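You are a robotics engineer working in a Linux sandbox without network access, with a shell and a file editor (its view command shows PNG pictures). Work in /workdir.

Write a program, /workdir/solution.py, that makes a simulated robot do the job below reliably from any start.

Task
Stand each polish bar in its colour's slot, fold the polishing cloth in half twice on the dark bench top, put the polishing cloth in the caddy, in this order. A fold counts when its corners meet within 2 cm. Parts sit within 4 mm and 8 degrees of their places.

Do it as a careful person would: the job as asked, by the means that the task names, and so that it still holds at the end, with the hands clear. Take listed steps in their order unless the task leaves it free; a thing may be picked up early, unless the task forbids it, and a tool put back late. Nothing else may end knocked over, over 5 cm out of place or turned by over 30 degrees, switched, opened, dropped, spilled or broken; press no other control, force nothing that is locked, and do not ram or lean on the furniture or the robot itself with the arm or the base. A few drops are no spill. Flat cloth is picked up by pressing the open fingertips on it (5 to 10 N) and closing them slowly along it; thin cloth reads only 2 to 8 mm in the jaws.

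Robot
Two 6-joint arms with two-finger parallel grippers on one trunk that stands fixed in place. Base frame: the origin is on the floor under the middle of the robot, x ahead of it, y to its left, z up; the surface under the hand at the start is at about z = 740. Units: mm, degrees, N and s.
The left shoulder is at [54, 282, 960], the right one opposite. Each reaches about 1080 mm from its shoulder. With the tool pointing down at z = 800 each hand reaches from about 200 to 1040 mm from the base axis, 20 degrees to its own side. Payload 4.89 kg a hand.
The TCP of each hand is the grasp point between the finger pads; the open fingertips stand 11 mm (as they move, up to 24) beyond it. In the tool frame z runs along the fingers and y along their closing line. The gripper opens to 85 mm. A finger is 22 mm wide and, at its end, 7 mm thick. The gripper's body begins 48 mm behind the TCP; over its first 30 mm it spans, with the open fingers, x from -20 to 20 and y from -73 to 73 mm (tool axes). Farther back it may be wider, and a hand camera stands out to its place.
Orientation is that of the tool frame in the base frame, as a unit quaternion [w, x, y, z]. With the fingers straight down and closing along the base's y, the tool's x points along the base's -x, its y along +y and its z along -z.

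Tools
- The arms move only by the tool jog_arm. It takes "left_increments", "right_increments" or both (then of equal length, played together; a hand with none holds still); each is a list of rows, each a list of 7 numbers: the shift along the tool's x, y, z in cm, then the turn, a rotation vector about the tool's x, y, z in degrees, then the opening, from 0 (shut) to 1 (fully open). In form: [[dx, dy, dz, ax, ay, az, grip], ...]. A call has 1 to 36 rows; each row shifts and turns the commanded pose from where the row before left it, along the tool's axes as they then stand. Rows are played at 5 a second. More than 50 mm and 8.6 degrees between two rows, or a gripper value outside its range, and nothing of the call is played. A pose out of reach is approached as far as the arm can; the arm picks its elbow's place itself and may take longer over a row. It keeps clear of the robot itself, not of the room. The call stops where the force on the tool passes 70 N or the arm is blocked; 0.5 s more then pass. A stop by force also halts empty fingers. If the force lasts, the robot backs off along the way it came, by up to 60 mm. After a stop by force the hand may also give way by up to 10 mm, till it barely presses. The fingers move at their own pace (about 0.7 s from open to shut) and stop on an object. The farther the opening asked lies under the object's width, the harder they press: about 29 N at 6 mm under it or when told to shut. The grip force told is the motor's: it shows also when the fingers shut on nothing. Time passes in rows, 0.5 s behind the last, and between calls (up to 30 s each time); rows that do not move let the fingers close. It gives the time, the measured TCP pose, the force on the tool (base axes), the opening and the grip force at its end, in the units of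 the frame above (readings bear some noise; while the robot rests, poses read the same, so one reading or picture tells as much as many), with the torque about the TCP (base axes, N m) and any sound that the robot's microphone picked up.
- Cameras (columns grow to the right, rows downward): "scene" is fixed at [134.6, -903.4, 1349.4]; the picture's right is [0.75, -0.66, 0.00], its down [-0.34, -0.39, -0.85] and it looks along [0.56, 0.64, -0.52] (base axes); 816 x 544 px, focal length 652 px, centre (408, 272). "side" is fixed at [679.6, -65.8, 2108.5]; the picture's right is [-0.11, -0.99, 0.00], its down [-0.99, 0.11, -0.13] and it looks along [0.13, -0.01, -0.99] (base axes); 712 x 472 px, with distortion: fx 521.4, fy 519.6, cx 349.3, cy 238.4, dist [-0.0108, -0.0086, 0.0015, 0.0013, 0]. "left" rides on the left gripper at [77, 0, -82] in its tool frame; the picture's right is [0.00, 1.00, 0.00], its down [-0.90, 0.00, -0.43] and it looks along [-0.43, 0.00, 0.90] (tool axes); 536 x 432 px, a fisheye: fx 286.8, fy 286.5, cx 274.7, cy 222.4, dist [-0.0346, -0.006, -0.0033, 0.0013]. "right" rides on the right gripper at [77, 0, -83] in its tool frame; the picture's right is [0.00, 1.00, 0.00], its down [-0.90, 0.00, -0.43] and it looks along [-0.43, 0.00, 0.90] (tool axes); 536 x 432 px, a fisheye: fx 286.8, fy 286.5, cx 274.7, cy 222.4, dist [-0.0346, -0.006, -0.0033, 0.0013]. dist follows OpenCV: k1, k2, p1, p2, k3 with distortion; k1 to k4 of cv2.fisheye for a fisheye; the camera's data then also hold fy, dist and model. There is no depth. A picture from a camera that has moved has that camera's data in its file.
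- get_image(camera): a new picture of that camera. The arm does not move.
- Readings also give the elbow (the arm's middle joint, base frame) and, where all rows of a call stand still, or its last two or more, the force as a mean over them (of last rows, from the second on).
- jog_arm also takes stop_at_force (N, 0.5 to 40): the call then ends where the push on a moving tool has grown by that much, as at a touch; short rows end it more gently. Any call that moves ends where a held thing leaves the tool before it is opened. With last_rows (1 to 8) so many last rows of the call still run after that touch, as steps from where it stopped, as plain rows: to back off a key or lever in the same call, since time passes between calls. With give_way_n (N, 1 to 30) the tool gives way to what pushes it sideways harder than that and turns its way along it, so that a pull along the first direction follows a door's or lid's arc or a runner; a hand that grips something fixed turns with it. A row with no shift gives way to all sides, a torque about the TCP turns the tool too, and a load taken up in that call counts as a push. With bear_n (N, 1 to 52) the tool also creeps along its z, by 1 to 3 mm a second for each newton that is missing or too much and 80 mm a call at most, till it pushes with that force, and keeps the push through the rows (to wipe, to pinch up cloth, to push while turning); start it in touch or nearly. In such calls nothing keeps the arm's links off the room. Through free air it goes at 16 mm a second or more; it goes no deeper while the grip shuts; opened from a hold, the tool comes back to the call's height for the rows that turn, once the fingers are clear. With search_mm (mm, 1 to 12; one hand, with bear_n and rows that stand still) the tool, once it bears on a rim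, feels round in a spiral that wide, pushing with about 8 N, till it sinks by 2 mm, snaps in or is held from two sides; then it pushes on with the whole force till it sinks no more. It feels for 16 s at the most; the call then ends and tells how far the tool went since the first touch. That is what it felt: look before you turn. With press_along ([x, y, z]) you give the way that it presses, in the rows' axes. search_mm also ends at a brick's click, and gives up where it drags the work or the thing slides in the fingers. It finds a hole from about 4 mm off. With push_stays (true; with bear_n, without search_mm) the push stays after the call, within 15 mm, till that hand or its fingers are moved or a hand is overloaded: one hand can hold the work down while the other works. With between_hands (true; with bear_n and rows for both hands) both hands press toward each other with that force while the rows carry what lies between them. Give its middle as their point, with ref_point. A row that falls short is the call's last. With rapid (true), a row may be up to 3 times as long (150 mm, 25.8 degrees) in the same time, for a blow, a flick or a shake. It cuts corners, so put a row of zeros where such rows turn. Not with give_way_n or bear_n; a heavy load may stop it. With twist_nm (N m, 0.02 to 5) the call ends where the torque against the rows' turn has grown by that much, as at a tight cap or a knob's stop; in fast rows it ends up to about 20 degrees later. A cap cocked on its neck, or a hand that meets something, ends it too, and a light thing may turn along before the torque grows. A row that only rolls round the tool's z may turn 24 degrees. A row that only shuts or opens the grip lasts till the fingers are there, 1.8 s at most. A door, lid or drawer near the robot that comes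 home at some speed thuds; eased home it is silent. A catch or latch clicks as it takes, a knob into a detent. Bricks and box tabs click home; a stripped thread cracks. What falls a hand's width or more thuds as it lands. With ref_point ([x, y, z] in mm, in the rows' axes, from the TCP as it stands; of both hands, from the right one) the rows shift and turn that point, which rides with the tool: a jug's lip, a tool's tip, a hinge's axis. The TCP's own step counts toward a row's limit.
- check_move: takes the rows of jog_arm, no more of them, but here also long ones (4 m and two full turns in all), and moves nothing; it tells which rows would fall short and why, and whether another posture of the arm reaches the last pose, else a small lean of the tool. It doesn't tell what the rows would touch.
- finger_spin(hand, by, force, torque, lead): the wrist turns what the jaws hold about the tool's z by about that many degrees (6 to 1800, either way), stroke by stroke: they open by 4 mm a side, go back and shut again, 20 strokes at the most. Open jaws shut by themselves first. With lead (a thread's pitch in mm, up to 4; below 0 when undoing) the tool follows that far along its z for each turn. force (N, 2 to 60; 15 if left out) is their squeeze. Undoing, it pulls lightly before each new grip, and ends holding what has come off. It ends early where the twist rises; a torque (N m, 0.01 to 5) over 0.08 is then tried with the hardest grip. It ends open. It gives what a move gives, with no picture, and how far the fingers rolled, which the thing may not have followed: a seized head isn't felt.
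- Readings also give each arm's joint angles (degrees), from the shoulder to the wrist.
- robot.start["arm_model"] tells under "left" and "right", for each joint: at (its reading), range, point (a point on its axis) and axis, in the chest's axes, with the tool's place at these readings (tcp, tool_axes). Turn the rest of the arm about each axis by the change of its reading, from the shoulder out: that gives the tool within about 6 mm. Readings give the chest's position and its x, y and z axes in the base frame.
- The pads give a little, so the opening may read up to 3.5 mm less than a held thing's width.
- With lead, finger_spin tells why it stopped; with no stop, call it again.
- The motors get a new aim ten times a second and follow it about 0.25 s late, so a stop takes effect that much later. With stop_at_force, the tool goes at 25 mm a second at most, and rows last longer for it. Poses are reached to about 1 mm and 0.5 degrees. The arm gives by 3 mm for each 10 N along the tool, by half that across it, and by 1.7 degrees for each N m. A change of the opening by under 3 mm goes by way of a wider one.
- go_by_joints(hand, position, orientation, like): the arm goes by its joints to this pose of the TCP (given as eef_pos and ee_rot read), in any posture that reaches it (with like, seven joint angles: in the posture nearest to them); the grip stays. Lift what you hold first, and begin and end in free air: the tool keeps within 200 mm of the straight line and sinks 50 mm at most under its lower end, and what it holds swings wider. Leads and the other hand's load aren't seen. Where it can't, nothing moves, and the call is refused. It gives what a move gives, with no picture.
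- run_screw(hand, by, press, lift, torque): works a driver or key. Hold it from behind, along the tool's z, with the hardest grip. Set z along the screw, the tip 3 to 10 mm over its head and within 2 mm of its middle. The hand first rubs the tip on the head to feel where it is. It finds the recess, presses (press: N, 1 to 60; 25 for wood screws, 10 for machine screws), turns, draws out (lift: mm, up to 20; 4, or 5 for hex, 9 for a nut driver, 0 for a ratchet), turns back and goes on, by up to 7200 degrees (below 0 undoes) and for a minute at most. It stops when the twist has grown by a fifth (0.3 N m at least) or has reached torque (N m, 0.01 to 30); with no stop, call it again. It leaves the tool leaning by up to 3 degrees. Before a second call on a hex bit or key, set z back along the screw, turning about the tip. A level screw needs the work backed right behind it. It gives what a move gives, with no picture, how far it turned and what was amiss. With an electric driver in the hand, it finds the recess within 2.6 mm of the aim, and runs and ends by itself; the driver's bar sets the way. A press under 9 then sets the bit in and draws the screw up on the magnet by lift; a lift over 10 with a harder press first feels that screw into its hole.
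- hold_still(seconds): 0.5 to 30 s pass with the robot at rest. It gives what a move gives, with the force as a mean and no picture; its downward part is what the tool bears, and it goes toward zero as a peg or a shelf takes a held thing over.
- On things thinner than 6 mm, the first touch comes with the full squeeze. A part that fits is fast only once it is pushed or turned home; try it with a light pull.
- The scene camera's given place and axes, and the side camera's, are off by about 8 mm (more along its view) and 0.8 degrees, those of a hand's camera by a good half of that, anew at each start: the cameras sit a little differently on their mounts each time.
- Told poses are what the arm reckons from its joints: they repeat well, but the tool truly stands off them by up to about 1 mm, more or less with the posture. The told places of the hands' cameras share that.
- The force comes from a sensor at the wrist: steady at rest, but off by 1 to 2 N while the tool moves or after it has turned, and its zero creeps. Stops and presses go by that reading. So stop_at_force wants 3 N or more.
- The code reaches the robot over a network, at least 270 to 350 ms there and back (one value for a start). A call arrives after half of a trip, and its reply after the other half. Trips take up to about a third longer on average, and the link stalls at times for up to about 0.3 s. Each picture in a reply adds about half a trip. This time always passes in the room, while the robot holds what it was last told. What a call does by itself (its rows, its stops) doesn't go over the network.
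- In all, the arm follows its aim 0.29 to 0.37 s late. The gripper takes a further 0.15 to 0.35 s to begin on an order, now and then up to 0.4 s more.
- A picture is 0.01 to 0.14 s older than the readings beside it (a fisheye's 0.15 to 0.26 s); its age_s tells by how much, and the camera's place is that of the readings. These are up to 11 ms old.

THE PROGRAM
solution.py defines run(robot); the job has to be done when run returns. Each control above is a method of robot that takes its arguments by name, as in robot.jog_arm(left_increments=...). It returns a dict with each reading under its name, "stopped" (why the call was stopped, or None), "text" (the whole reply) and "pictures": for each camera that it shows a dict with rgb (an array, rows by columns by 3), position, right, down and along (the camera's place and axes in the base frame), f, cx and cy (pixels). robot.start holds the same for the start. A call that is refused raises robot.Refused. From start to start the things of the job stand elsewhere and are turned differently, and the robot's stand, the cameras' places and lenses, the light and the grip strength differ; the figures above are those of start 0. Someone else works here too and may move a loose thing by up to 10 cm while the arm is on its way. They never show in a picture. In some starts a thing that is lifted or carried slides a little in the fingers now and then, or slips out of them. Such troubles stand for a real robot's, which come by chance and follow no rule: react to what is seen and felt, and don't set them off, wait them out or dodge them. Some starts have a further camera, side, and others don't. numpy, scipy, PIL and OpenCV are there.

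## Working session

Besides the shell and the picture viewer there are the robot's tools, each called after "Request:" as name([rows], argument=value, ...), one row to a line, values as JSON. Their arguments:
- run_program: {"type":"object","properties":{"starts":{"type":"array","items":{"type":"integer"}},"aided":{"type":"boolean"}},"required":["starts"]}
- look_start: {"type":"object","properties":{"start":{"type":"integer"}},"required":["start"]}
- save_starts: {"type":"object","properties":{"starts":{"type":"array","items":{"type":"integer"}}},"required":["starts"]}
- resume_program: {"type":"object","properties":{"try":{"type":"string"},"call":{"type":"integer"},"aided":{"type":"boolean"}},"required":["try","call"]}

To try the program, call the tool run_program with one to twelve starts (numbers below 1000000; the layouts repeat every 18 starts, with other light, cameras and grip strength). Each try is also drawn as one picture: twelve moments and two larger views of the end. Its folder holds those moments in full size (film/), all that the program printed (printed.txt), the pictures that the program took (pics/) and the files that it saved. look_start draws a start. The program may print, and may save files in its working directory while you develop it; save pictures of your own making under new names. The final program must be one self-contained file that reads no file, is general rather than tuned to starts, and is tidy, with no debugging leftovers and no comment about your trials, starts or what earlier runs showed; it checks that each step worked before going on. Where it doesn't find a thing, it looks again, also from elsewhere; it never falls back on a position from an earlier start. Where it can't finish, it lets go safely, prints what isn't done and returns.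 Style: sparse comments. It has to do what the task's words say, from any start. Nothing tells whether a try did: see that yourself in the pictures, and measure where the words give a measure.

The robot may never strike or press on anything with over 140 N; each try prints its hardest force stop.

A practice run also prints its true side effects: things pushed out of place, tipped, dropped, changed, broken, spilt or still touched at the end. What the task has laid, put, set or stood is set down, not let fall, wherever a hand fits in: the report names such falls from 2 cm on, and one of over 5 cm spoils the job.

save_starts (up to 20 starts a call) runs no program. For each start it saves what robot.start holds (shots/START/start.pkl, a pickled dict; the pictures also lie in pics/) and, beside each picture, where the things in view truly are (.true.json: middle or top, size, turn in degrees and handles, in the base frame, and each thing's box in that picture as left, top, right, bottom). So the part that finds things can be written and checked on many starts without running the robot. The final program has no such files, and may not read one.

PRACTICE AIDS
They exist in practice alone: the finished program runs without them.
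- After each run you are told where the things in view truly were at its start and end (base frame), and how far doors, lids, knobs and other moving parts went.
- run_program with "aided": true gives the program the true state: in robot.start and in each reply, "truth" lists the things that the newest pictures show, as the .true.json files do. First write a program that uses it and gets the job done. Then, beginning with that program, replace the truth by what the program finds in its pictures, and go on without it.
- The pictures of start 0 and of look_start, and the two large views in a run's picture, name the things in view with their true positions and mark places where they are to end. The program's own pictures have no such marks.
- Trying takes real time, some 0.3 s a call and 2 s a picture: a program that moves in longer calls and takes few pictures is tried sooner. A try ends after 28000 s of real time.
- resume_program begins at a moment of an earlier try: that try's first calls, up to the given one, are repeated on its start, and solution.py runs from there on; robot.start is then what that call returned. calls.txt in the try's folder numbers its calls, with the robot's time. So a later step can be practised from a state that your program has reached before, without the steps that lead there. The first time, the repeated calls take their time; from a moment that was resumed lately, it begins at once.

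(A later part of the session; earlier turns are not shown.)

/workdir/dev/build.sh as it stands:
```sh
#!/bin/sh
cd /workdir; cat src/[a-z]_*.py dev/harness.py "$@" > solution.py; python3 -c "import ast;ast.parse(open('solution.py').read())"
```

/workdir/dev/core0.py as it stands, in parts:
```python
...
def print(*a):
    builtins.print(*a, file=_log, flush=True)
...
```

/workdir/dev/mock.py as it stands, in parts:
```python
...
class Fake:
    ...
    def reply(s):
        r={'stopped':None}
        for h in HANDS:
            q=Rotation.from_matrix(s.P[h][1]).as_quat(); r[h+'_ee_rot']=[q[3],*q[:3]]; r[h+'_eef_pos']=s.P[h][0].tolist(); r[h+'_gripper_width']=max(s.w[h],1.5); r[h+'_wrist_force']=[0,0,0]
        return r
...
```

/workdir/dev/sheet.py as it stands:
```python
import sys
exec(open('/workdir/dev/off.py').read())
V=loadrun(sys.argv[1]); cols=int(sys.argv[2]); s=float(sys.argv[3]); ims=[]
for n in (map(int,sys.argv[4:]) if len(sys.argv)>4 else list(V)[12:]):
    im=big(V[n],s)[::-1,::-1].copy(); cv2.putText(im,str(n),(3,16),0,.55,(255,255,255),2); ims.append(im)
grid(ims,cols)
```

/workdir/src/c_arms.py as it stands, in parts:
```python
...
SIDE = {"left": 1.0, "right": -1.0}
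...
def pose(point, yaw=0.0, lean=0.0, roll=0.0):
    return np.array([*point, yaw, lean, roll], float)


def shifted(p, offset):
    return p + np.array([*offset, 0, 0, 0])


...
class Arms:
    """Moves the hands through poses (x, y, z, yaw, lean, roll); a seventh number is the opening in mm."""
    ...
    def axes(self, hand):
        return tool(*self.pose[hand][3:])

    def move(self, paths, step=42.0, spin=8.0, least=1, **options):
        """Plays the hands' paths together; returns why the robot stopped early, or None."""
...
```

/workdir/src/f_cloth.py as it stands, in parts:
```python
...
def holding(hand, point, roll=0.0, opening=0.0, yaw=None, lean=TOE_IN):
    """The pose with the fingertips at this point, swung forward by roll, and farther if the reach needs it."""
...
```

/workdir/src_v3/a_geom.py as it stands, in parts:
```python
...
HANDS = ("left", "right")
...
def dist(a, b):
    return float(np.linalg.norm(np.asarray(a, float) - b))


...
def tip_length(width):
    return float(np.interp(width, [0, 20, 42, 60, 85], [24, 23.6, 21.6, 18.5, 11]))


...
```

```bash
cd /workdir; grep -v "^\[[0-9]*\] t=" runs/016_start12/log.txt | grep -v "] look" | cut -c1-220 | head -150; grep -n "force on\|blocked\|left the" runs/016_start12/log.txt | cut -c1-220; cat > dev/shapes.py <<'E'
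import sys,glob,cv2,numpy as np
# shapes.py RUN scale first count cols starts...
run=sys.argv[1]; s=float(sys.argv[2]); first=int(sys.argv[3]); count=int(sys.argv[4]); cols=int(sys.argv[5]); rows=[]; n=int(330*s)
for st in sys.argv[6:]:
    fs=sorted(glob.glob(f'/workdir/runs/{run}_start{st}/shape_*.png'))
    fs=fs[first:first+count] if first>=0 else fs[-count:]
    ims=[cv2.resize(cv2.imread(f),(n,n),interpolation=cv2.INTER_AREA) for f in fs]
    while len(ims)%cols: ims.append(np.zeros((n,n,3),np.uint8))
    rows+=[np.hstack(ims[k:k+cols]) for k in range(0,len(ims),cols)]
cv2.imwrite('/workdir/dev/t.png',np.vstack(rows))
E
python3 dev/shapes.py 016 0.7 0 42 7 12
```

```text
   # shape 2 90.50 0.97 rss 139
   # OPEN 2 [[638.0, -120.0, 742.0], [934.0, -117.0, 751.0], [936.0, 203.0, 751.0], [651.0, 210.0, 749.0]]
   # shape 5 92.29 0.97 rss 154
   # front [[644.8, 218.9], [639.0, -118.4]] [12.5, 0.6]
   # press 0.04 -0.44
   # shape 13 93.07 0.98 rss 157
   # front [[569.3, 217.5], [573.6, -118.2]] [13.0, 1.4]
   # INTOOL left 3 [17.4, 0.0, -0.3] 2 [85.7, 119.3, 256.3] w 2.00
   # INTOOL right 0 [13.2, 0.0, -2.3] 1 [80.7, -120.9, 258.2] w 2.00
   # shape 24 48.71 0.60 rss 152
   # ends [[599.6, 220.9], [600.5, -109.1]] [4.5, 0.8] 335.71 329.98
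   # shape 30 88.32 0.97 rss 139
   # OPEN 30 [[898.0, -109.0, 741.0], [606.0, -112.0, 741.0], [607.0, 220.0, 741.0], [900.0, 213.0, 741.0]]
   # shape 33 91.99 0.97 rss 149
   # front [[607.5, 224.3], [607.8, -113.0]] [4.7, 1.6]
   # press -0.11 -0.23
   # shape 41 94.00 1.00 rss 159
   # front [[572.0, 222.7], [572.4, -113.3]] [5.6, 6.0]
   # INTOOL left 2 [11.7, 0.3, -1.2] 3 [75.4, 112.7, 261.0] w 2.00
   # INTOOL right 1 [11.8, 0.0, 13.8] 0 [87.6, -112.5, 261.3] w 2.00
   # shape 52 49.46 0.59 rss 153
   # ends [[589.0, 214.3], [601.7, -120.4]] [10.2, 0.9] 336.00 335.02
   # shape 58 80.12 0.85 rss 139
   # OPEN 58 [[606.0, -119.0, 742.0], [824.0, -111.0, 743.0], [814.0, 217.0, 744.0], [607.0, 213.0, 747.0]]
   # shape 61 82.74 0.85 rss 152
   # front [[607.8, 218.8], [606.0, -119.3]] [6.3, 1.9]
   # press -0.11 -0.44
   # shape 69 81.98 0.85 rss 156
   # front [[572.3, 219.6], [574.5, -118.2]] [8.3, 1.2]
   # INTOOL left 3 [7.3, -2.3, 2.8] 2 [66.8, 76.9, 181.7] w 9.20
   # INTOOL right 0 [12.8, -0.5, 0.5] 1 [57.2, -81.0, 196.4] w 2.00
   # shape 80 51.53 0.63 rss 153
   # ends [[592.0, 221.3], [588.8, -111.9]] [1.5, 6.9] 337.75 333.23
   # INTOOL left 3 [10.3, -0.5, 0.8] 2 [19.1, -18.2, 10.1] w 2.00
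   # INTOOL right 1 [12.5, 17.6, 11.7] 0 [12.6, -0.2, 0.2] w 2.00
   # shape 92 49.51 0.52 rss 160
   # CHECK [150.2, 339.5] [149.0, 337.7] 0.97 01:13 02:332 03:328 12:328 13:324 23:8
   # FOLD1 92
   # press 0.46 -0.08
   # shape 100 49.69 0.51 rss 157
   # front [[589.9, 72.2], [592.5, -74.5]] [3.2, 2.0]
   # press 0.19
   # shape 108 49.84 0.51 rss 162
   # front [[573.4, 72.8], [576.5, -76.2]] [2.4, 1.9]
   # FOLD2 112 False
   # shape 114 49.98 0.51 rss 139
   # INTOOL left 1 [-0.3, -1.0, 17.8] 0 [2.4, 0.4, 0.4] w 2.80
   # shape 123 19.29 0.27 rss 148
   # press 0.31
   # shape 130 29.37 0.23 rss 145
   # press 0.55
   # shape 137 27.13 0.21 rss 144
   # press 0.55
   # shape 144 26.18 0.20 rss 142
   # INTOOL right 3 [-98.8, 58.8, 79.8] 2 [-69.7, 98.7, 83.6] w 4.40
   # stretched 325.67
   # shape 159 28.64 0.30 rss 146
   # press 1.21
   # shape 166 26.51 0.28 rss 144
   # INTOOL left 1 [65.3, 33.3, 63.3] 0 [82.6, 31.1, 73.3] w 2.80
   # stretched 287.21
   # shape 181 35.09 0.38 rss 145
   # shape 183 38.42 0.38 rss 162
   # press 0.19
   # shape 190 33.13 0.34 rss 145
   # shape 192 33.14 0.34 rss 150
   # INTOOL right 2 [11.0, 1.7, 16.7] 3 [28.8, 11.5, 9.8] w 10.00
   # stretched 351.38
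   # shape 207 64.38 0.71 rss 146
   # press 0.40
   # shape 214 63.61 0.72 rss 144
   # INTOOL left 3 [-7.9, 0.3, 0.7] 1 [178.7, 73.3, 129.1] w 2.00
   # stretched 250.55
   # shape 229 74.77 0.76 rss 145
   # press 0.01
   # shape 236 64.53 0.74 rss 145
   # INTOOL right 1 [-57.3, 2.6, 44.3] 0 [-189.4, 48.3, 73.3] w 2.80
   # stretched 379.41
   # shape 251 52.94 0.55 rss 145
   # press 0.10
   # shape 258 56.51 0.56 rss 143
   # INTOOL left 2 [-10.1, 0.0, -4.8] 0 [-84.0, 28.6, 118.5] w 2.00
   # stretched 325.54
   # shape 273 64.63 0.71 rss 145
   # press -0.35
   # shape 280 61.22 0.69 rss 145
   # INTOOL right 3 [22.7, 102.2, 136.5] 2 [-210.9, 34.0, 161.6] w 64.40
   # SLIP ['left', 'right'] ['left']
   # shape 290 20.91 0.25 rss 148
   # press 0.16
   # shape 297 35.40 0.26 rss 144
   # INTOOL right 0 [-9.9, -0.1, -0.8] 1 [-93.5, -24.5, 96.7] w 2.00
   # stretched 418.54
   # shape 313 43.75 0.50 rss 145
   # press 0.34
   # shape 320 49.36 0.51 rss 145
   # INTOOL left 3 [2.4, 0.1, 7.6] 1 [-85.7, -26.2, 53.7] w 2.00
   # stretched 296.87
   # shape 335 83.84 0.90 rss 145
   # OPEN 338 [[853.0, -106.0, 766.0], [610.0, -116.0, 741.0], [604.0, 218.0, 749.0], [851.0, 199.0, 767.0]]
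   # shape 341 85.32 0.89 rss 150
   # front [[601.5, 219.3], [608.2, -117.7]] [4.7, 3.7]
   # press -0.14 -0.38
   # shape 349 84.66 0.88 rss 154
   # front [[573.3, 219.6], [574.3, -116.9]] [2.8, 12.0]
   # INTOOL left 2 [10.5, -0.2, 0.4] 3 [47.4, 117.3, 217.0] w 2.00
   # INTOOL right 1 [20.9, 8.4, 14.6] 0 [74.6, -106.8, 210.8] w 2.00
   # shape 360 50.38 0.60 rss 153
   # ends [[605.8, 219.8], [590.8, -111.4]] [8.9, 3.4] 336.58 331.63
   # shape 366 79.79 0.85 rss 142
   # OPEN 366 [[593.0, -109.0, 746.0], [807.0, -114.0, 748.0], [816.0, 211.0, 752.0], [615.0, 213.0, 750.0]]
   # shape 369 81.59 0.85 rss 149
   # front [[611.0, 221.2], [594.0, -112.5]] [8.3, 4.1]
   # press -0.14 -0.23
   # shape 377 79.26 0.85 rss 156
   # front [[576.1, 221.7], [580.7, -113.1]] [5.6, 3.7]
   # press 0.10 -0.26
   # shape 385 74.75 0.80 rss 156
   # front [[575.0, 222.0], [583.5, -113.2]] [9.3, 4.3]
   # press -0.11 -0.50
   # shape 393 73.42 0.77 rss 156
   # front [[584.1, 221.9], [581.6, -114.6]] [1.9, 3.8]
   # press -0.47 -0.23
   # shape 401 70.76 0.75 rss 155
   # front [[587.7, 222.9], [582.2, -115.1]] [3.3, 2.8]
   # press -0.05 0.10
   # shape 408 66.28 0.71 rss 141
   # press -0.29
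   # shape 415 63.43 0.67 rss 145
   # shape 417 64.36 0.67 rss 149
   # press -0.26
   # shape 424 58.80 0.62 rss 143
   # press -0.32
   # shape 431 55.33 0.58 rss 145
   # press -0.38
   # shape 438 50.23 0.52 rss 144
   # press -0.17
   # shape 445 45.02 0.47 rss 143
   # press -0.02
   # shape 452 39.11 0.42 rss 145
   # press -0.11
   # shape 459 35.64 0.38 rss 144
   # shape 461 35.48 0.38 rss 151
   # press 0.04
   # shape 468 32.69 0.36 rss 145
   # press 0.19
   # shape 475 25.49 0.28 rss 144
   # press 0.04
   # shape 482 20.20 0.23 rss 144
   # shape 484 20.05 0.23 rss 149
222:[110] t=656/799 l n=17 p=[619.5,101.1,937.9] F=[2.9,4.7,-0.7] w=70.4 gf=0.0  stopped in row 1 (left hand): the arm was blocked (arm near the other 
223:[110] t=656/799 r n=17 p=[615.0,-102.0,935.1] F=[-0.6,0.4,0.3] w=70.4 gf=0.0  stopped in row 1 (left hand): the arm was blocked (arm near the other 
224:[111] t=656/800 l n=17 p=[619.5,101.1,937.9] F=[2.7,4.2,-0.5] w=70.4 gf=0.0  stopped in row 1 (left hand): the arm was blocked (arm near the other 
225:[111] t=656/800 r n=17 p=[615.0,-102.0,935.1] F=[-0.7,0.1,0.1] w=70.4 gf=0.2  stopped in row 1 (left hand): the arm was blocked (arm near the other 
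226:[112] t=657/801 l n=21 p=[619.4,101.1,937.9] F=[2.5,4.8,-0.6] w=68.8 gf=0.0  stopped in row 1 (left hand): the arm was blocked (arm near the other 
227:[112] t=657/801 r n=21 p=[615.0,-102.0,935.1] F=[-0.5,0.2,0.2] w=73.2 gf=0.1  stopped in row 1 (left hand): the arm was blocked (arm near the other 
282:[151] t=751/1195 l n=19 p=[635.0,264.6,1133.0] F=[-0.2,-2.6,0.3] w=2.8 gf=23.5 {'stop_at_force': 4} stopped in row 19 (right hand): the force on the tool changed by as mu
283:[151] t=751/1195 r n=19 p=[634.5,-73.6,1132.9] F=[-0.4,2.5,-0.1] w=2.0 gf=23.3 {'stop_at_force': 4} stopped in row 19 (right hand): the force on the tool changed by as mu
315:[173] t=808/1359 l n=36 p=[634.8,186.6,1133.2] F=[0.3,-3.2,0.1] w=2.4 gf=23.1 {'stop_at_force': 4} stopped in row 9 (left hand): the force on the tool changed by as much
316:[173] t=808/1359 r n=36 p=[634.4,-113.1,1132.5] F=[0.0,2.5,0.2] w=2.0 gf=24.1 {'stop_at_force': 4} stopped in row 9 (left hand): the force on the tool changed by as much
354:[199] t=876/1622 l n=33 p=[636.1,235.0,1133.4] F=[0.0,-2.8,0.8] w=2.4 gf=23.5 {'stop_at_force': 4} stopped in row 20 (left hand): the force on the tool changed by as muc
355:[199] t=876/1622 r n=33 p=[636.2,-128.9,1133.2] F=[0.2,2.9,0.1] w=10.0 gf=22.3 {'stop_at_force': 4} stopped in row 20 (left hand): the force on the tool changed by as muc
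387:[221] t=928/1787 l n=20 p=[635.5,107.3,1132.9] F=[0.2,-2.5,0.0] w=2.0 gf=23.7 {'stop_at_force': 4} stopped in row 6 (right hand): the force on the tool changed by as muc
388:[221] t=928/1787 r n=20 p=[634.9,-155.8,1133.3] F=[-0.6,2.4,-0.2] w=10.0 gf=23.2 {'stop_at_force': 4} stopped in row 6 (right hand): the force on the tool changed by as muc
420:[243] t=986/1937 l n=24 p=[635.1,250.5,1133.7] F=[-0.5,-2.9,0.0] w=2.0 gf=23.5 {'stop_at_force': 4} stopped in row 17 (right hand): the force on the tool changed by as mu
421:[243] t=986/1937 r n=24 p=[634.8,-141.4,1132.0] F=[0.0,2.3,0.0] w=2.8 gf=3.6 {'stop_at_force': 4} stopped in row 17 (right hand): the force on the tool changed by as mu
453:[265] t=1046/2121 l n=31 p=[635.0,187.8,1133.2] F=[0.1,-2.0,0.5] w=2.0 gf=23.5 {'stop_at_force': 4} stopped in row 12 (right hand): the force on the tool changed by as mu
454:[265] t=1046/2121 r n=31 p=[635.5,-150.2,1132.9] F=[-0.2,2.0,0.2] w=2.8 gf=3.2 {'stop_at_force': 4} stopped in row 12 (right hand): the force on the tool changed by as mu
512:[305] t=1149/2445 l n=23 p=[636.6,256.9,1132.5] F=[-0.2,-2.9,-0.2] w=2.0 gf=23.6 {'stop_at_force': 4} stopped in row 23 (right hand): the force on the tool changed by as mu
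513:[305] t=1149/2445 r n=23 p=[634.6,-174.1,1131.8] F=[0.1,3.1,-0.7] w=2.0 gf=23.6 {'stop_at_force': 4} stopped in row 23 (right hand): the force on the tool changed by as mu
545:[327] t=1203/2653 l n=34 p=[633.9,176.9,1132.5] F=[-0.1,-2.6,0.3] w=2.0 gf=24.0 {'stop_at_force': 4} stopped in row 9 (right hand): the force on the tool changed by as muc
546:[327] t=1203/2653 r n=34 p=[634.2,-132.7,1132.2] F=[-0.2,2.9,0.3] w=2.0 gf=23.3 {'stop_at_force': 4} stopped in row 9 (right hand): the force on the tool changed by as muc
908:[558] t=1646/3500 l n=5 p=[599.8,38.8,763.8] F=[1.9,2.3,1.3] w=0.0 gf=0.0  stopped in row 5 (left hand): the force on the tool passed its limit a
```

View /workdir/dev/t.png

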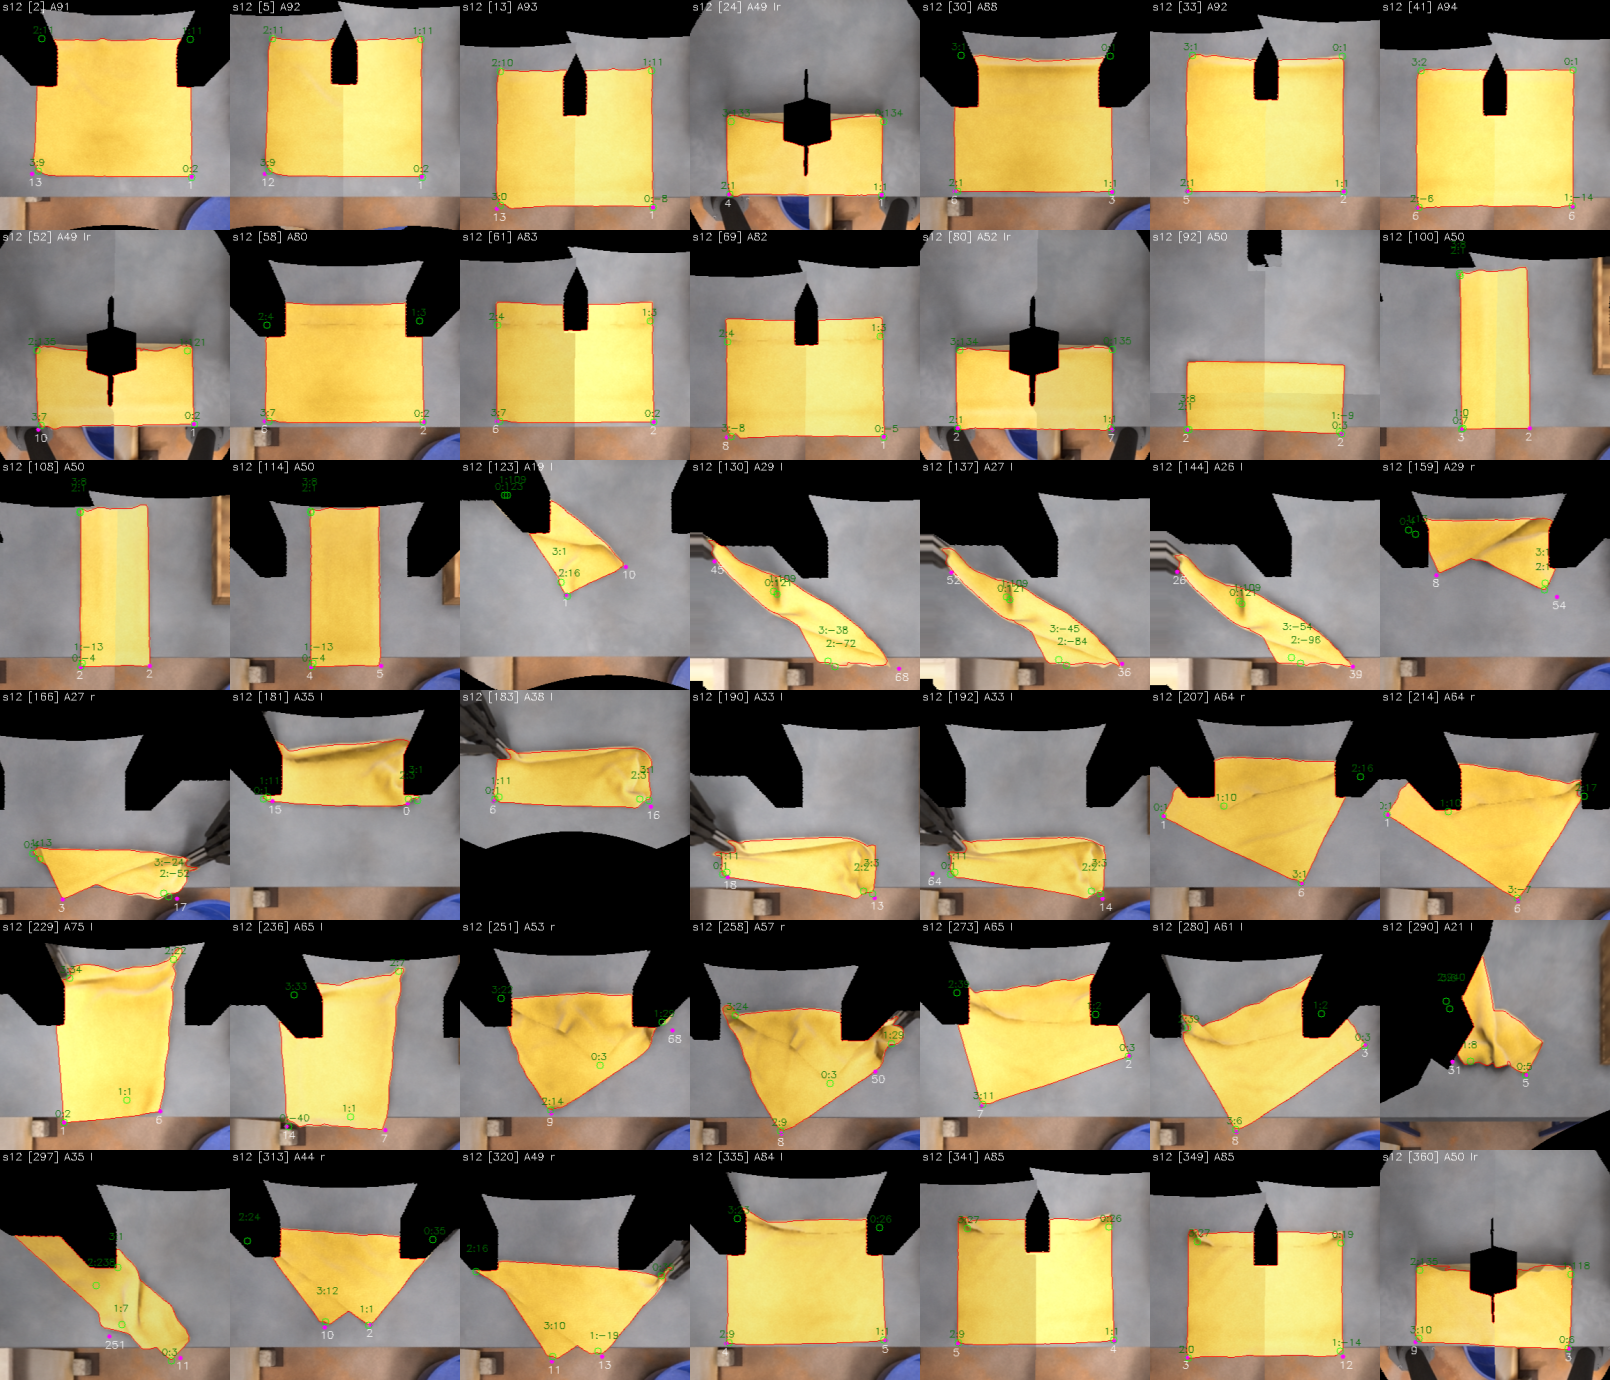

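```bash
cd /workdir; grep -n "^\[28[0-9]\]\|^\[27[4-9]\]\|^\[10[5-9]\]\|^\[11[0-2]\]\|^\[55[4-9]\]" runs/016_start12/log.txt | grep -v look | cut -c1-200; grep -n -i "near the other\|blocked" runs/016_start12/calls.txt runs/016_start12/printed.txt | cut -c1-400 | head -8; sed -n 316,322p runs/016_start12/calls.txt | cut -c1-300
```

```text
213:[105] t=647/781 r n=4 p=[636.7,-1.7,831.6] F=[-0.8,0.4,0.7] w=0.0 gf=19.2  
214:[106] t=650/788 l n=14 p=[650.1,113.2,960.9] F=[2.6,5.8,-2.2] w=85.2 gf=0.0  
215:[106] t=650/788 r n=14 p=[648.9,-116.1,961.3] F=[-0.1,0.5,-0.5] w=85.2 gf=0.1  
220:[109] t=655/797 l n=25 p=[619.4,101.1,938.0] F=[2.8,4.4,-0.8] w=81.2 gf=0.0  
221:[109] t=655/797 r n=25 p=[615.0,-102.0,935.2] F=[-1.0,0.6,0.1] w=81.2 gf=0.1  
222:[110] t=656/799 l n=17 p=[619.5,101.1,937.9] F=[2.9,4.7,-0.7] w=70.4 gf=0.0  stopped in row 1 (left hand): the arm was blocked (arm near the other 
223:[110] t=656/799 r n=17 p=[615.0,-102.0,935.1] F=[-0.6,0.4,0.3] w=70.4 gf=0.0  stopped in row 1 (left hand): the arm was blocked (arm near the other 
224:[111] t=656/800 l n=17 p=[619.5,101.1,937.9] F=[2.7,4.2,-0.5] w=70.4 gf=0.0  stopped in row 1 (left hand): the arm was blocked (arm near the other 
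225:[111] t=656/800 r n=17 p=[615.0,-102.0,935.1] F=[-0.7,0.1,0.1] w=70.4 gf=0.2  stopped in row 1 (left hand): the arm was blocked (arm near the other 
226:[112] t=657/801 l n=21 p=[619.4,101.1,937.9] F=[2.5,4.8,-0.6] w=68.8 gf=0.0  stopped in row 1 (left hand): the arm was blocked (arm near the other 
227:[112] t=657/801 r n=21 p=[615.0,-102.0,935.1] F=[-0.5,0.2,0.2] w=73.2 gf=0.1  stopped in row 1 (left hand): the arm was blocked (arm near the other 
468:[274] t=1070/2204 r n=8 p=[675.1,149.5,839.7] F=[-0.1,0.0,-0.5] w=0.0 gf=19.2  
469:[275] t=1072/2208 r n=3 p=[675.3,149.7,781.9] F=[0.0,0.0,-0.2] w=0.0 gf=19.4  
470:[276] t=1074/2213 r n=4 p=[674.3,149.0,765.0] F=[-0.5,0.2,0.3] w=0.0 gf=19.3  
472:[277] t=1076/2220 l n=8 p=[784.7,217.4,773.4] F=[-0.2,-1.5,1.3] w=2.0 gf=23.4  
473:[277] t=1076/2220 r n=8 p=[618.6,92.9,764.9] F=[1.8,1.6,2.4] w=0.0 gf=19.2  
474:[278] t=1078/2224 r n=4 p=[618.6,91.6,832.7] F=[-0.3,-0.1,-1.0] w=0.0 gf=19.4  
475:[279] t=1081/2231 r n=10 p=[645.3,91.5,961.0] F=[0.0,-1.0,-3.2] w=85.2 gf=0.1  
478:[281] t=1085/2241 r n=25 p=[590.4,92.1,917.2] F=[-1.5,0.3,-1.8] w=78.4 gf=0.0  
479:[282] t=1087/2245 r n=13 p=[589.2,91.6,916.1] F=[-1.4,0.1,-1.6] w=70.4 gf=0.1  
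480:[283] t=1088/2248 r n=14 p=[589.2,91.6,916.1] F=[-1.3,0.1,-1.8] w=70.4 gf=0.0  
481:[284] t=1090/2251 r n=12 p=[589.5,91.8,916.1] F=[-1.6,0.3,-1.5] w=64.4 gf=0.2  
484:[286] t=1092/2260 l n=20 p=[783.6,217.4,783.6] F=[-0.4,-0.8,-0.3] w=2.0 gf=24.0  
485:[286] t=1092/2260 r n=20 p=[589.7,91.8,916.0] F=[-1.5,0.4,-2.1] w=0.0 gf=17.2  
487:[287] t=1099/2281 l n=25 p=[680.2,34.0,1166.6] F=[0.1,0.2,0.5] w=2.0 gf=24.2  
488:[288] t=1103/2296 l n=24 p=[844.4,129.9,974.1] F=[-0.6,-0.7,0.2] w=2.0 gf=23.8  
489:[289] t=1104/2298 r n=12 p=[589.8,92.1,916.3] F=[-2.0,0.1,-1.9] w=0.0 gf=17.8  
904:[555] t=1641/3494 l n=8 p=[580.9,39.0,838.7] F=[3.3,2.7,-1.0] w=0.0 gf=19.8  
905:[556] t=1642/3496 l n=3 p=[579.8,38.1,782.7] F=[3.0,3.1,-1.0] w=0.0 gf=19.7  
906:[557] t=1644/3498 l n=4 p=[581.2,38.0,765.1] F=[3.1,2.8,-1.2] w=0.0 gf=19.8  
908:[558] t=1646/3500 l n=5 p=[599.8,38.8,763.8] F=[1.9,2.3,1.3] w=0.0 gf=0.0  stopped in row 5 (left hand): the force on the tool passed its limit a
909:[559] t=1648/3503 l n=4 p=[623.9,38.2,833.8] F=[2.8,2.6,-1.8] w=0.0 gf=0.1  
316 651.3 s get_image
317 654.6 s jog_arm
318 655.6 s jog_arm
319 656.5 s jog_arm
320 657.4 s jog_arm
321 661.0 s jog_arm
322 661.3 s get_image
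```

```bash
cd /workdir; python3 dev/sheet.py runs/016_start12 4 0.75 45 46 47 48 73 74 84 85 91 92 283 284 2>&1 | tail -1; grep "] look" runs/016_start12/log.txt | awk '{print $1}' | tr -d '[]' | head -50 | tr '\n' ' '
```

```text
KeyError: 45
2 4 5 12 13 18 19 23 24 30 32 33 40 41 46 47 51 52 58 60 61 68 69 74 75 79 80 82 83 88 89 91 92 99 100 107 108 114 119 123 130 137 144 149 159 166 171 181 183 190 
```

```bash
cd /workdir; cat > dev/x4.py <<'E'
def main(robot):
    arms = Arms(robot)
    for lean, roll, z, op in ((15, 65, 930, 70), (25, 65, 930, 70), (15, 0, 1000, 0), (25, 0, 1000, 0), (20, -30, 950, 0), (0, 0, 1000, 85)):
        P = lambda s: {h: holding(h, (640, 40 + SIDE[h] * s / 2, z), roll, op, lean=lean) for h in HANDS}
        arms.move({h: [P(330)[h]] for h in HANDS})
        stop = arms.move({h: [P(70)[h]] for h in HANDS}, step=12)
        T = [arms.pose[h][:3] + tip_length(op) * arms.axes(h)[:, 2] for h in HANDS]
        print(lean, roll, 'apart', round(dist(*T)), stop, arms.reply['text'][:300].replace('\n', ' '))
        arms.move({h: [shifted(arms.pose[h], (0, 90 * SIDE[h], 0))] for h in HANDS})
E
sh dev/build.sh dev/x4.py
```

```text
(no output)
```

Request:
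run_program(starts=[12], aided=true)

```text
start 12: the program ran to its end; ended at 46 s after 18 calls; force stops 0; side effects: none; picture: runs/017_start12/film.png
truly, at the start (base frame, mm): black polish bar middle [697.0, -39.0, 777.0], turned 99.0 degrees; brown polish bar middle [877.0, 118.0, 777.0], turned -165.0 degrees; white polish bar middle [644.0, -233.0, 777.0], turned -18.0 degrees; green polish bar middle [769.0, 483.0, 777.0], turned 172.0 degrees; blue polish bar middle [763.0, 123.0, 777.0], turned 106.0 degrees; red polish bar middle [915.0, 187.0, 777.0], turned 103.0 degrees; polishing cloth middle [949.0, 301.0, 760.0], its own corners [[869.0, 365.0, 748.0], [929.0, 310.0, 741.0], [901.0, 261.0, 741.0], [1022.0, 372.0, 744.0]], 22% lying open; dark bench top top [945.0, 10.0, 740.0], turned -90.0 degrees; caddy top [821.0, -320.0, 748.0], turned -90.0 degrees; caddy middle [844.0, -320.0, 758.0], turned -90.0 degrees
truly, at the end (base frame, mm): black polish bar middle [697.0, -39.0, 777.0], turned 99.0 degrees; brown polish bar middle [877.0, 118.0, 777.0], turned -165.0 degrees; white polish bar middle [644.0, -233.0, 777.0], turned -18.0 degrees; green polish bar middle [769.0, 483.0, 777.0], turned 172.0 degrees; blue polish bar middle [763.0, 123.0, 777.0], turned 106.0 degrees; red polish bar middle [915.0, 187.0, 777.0], turned 103.0 degrees; polishing cloth middle [949.0, 301.0, 760.0], its own corners [[869.0, 365.0, 748.0], [929.0, 310.0, 741.0], [901.0, 261.0, 741.0], [1022.0, 372.0, 744.0]], 22% lying open; dark bench top top [945.0, 10.0, 740.0], turned -90.0 degrees; caddy top [821.0, -320.0, 748.0], turned -90.0 degrees; caddy middle [844.0, -320.0, 758.0], turned -90.0 degrees
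15 65 apart 69 None time: 9.3 left_eef_pos: [626.9, 78.9, 936.8] left_ee_rot: [0.454, 0.641, 0.541, 0.3] left_wrist_force: [-3.5, -3.4, 4.8] left_moment: [0.35, 0.29, 0.59] left_gripper_width: 70.4 left_gripper_force: 0.1 left_joint angles: [20.9, 35.1, 0.0, 123.1, 224.1, 94.1, -81.4] left_elbow: [286.1, 326.1, 1308.2]
25 65 apart 71 None time: 15.5 left_eef_pos: [626.4, 82.1, 936.7] left_ee_rot: [0.499, 0.664, 0.502, 0.241] left_wrist_force: [-3.6, -3.7, 4.5] left_moment: [0.46, 0.22, 0.68] left_gripper_width: 70.4 left_gripper_force: 0.1 left_joint angles: [14.9, 35.2, 0.0, 125.2, 227.2, 78.7, -83.5] left_elbow: [295.1, 350.0, 1306
15 0 apart 69 None time: 23.5 left_eef_pos: [639.4, 80.6, 1024.3] left_ee_rot: [0.094, 0.7, 0.702, -0.092] left_wrist_force: [-4.6, -5.8, 3.2] left_moment: [0.92, -0.73, 0.2] left_gripper_width: 0.0 left_gripper_force: 18.4 left_joint angles: [13.5, 20.7, 0.0, 85.0, 109.5, 75.4, -75.8] left_elbow: [204.0, 378.0, 1358.
25 0 apart 70 None time: 29.8 left_eef_pos: [640.1, 85.4, 1022.0] left_ee_rot: [0.151, 0.691, 0.69, -0.156] left_wrist_force: [-5.8, -5.4, 3.0] left_moment: [0.87, -0.82, 0.38] left_gripper_width: 0.0 left_gripper_force: 18.1 left_joint angles: [9.4, 19.4, 0.0, 89.5, 112.8, 65.2, -79.8] left_elbow: [198.1, 390.1, 1361
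20 -30 apart 70 None time: 36.6 left_eef_pos: [651.2, 83.3, 968.8] left_ee_rot: [-0.063, 0.64, 0.705, -0.301] left_wrist_force: [-4.9, -6.3, 2.0] left_moment: [0.84, -0.76, -0.16] left_gripper_width: 0.0 left_gripper_force: 17.8 left_joint angles: [9.5, 38.6, 0.0, 63.4, 75.2, 65.4, -80.9] left_elbow: [320.0, 369.0, 1292
0 0 apart 95 None time: 43.7 left_eef_pos: [642.4, 94.4, 1010.8] left_ee_rot: [0.02, 0.706, 0.708, -0.021] left_wrist_force: [-4.6, 20.7, 3.5] left_moment: [-1.42, -0.64, -0.1] left_gripper_width: 85.2 left_gripper_force: 0.0 left_joint angles: [16.5, 23.3, 0.0, 81.4, 105.6, 86.8, -73.3] left_elbow: [218.8, 365.9, 13
```

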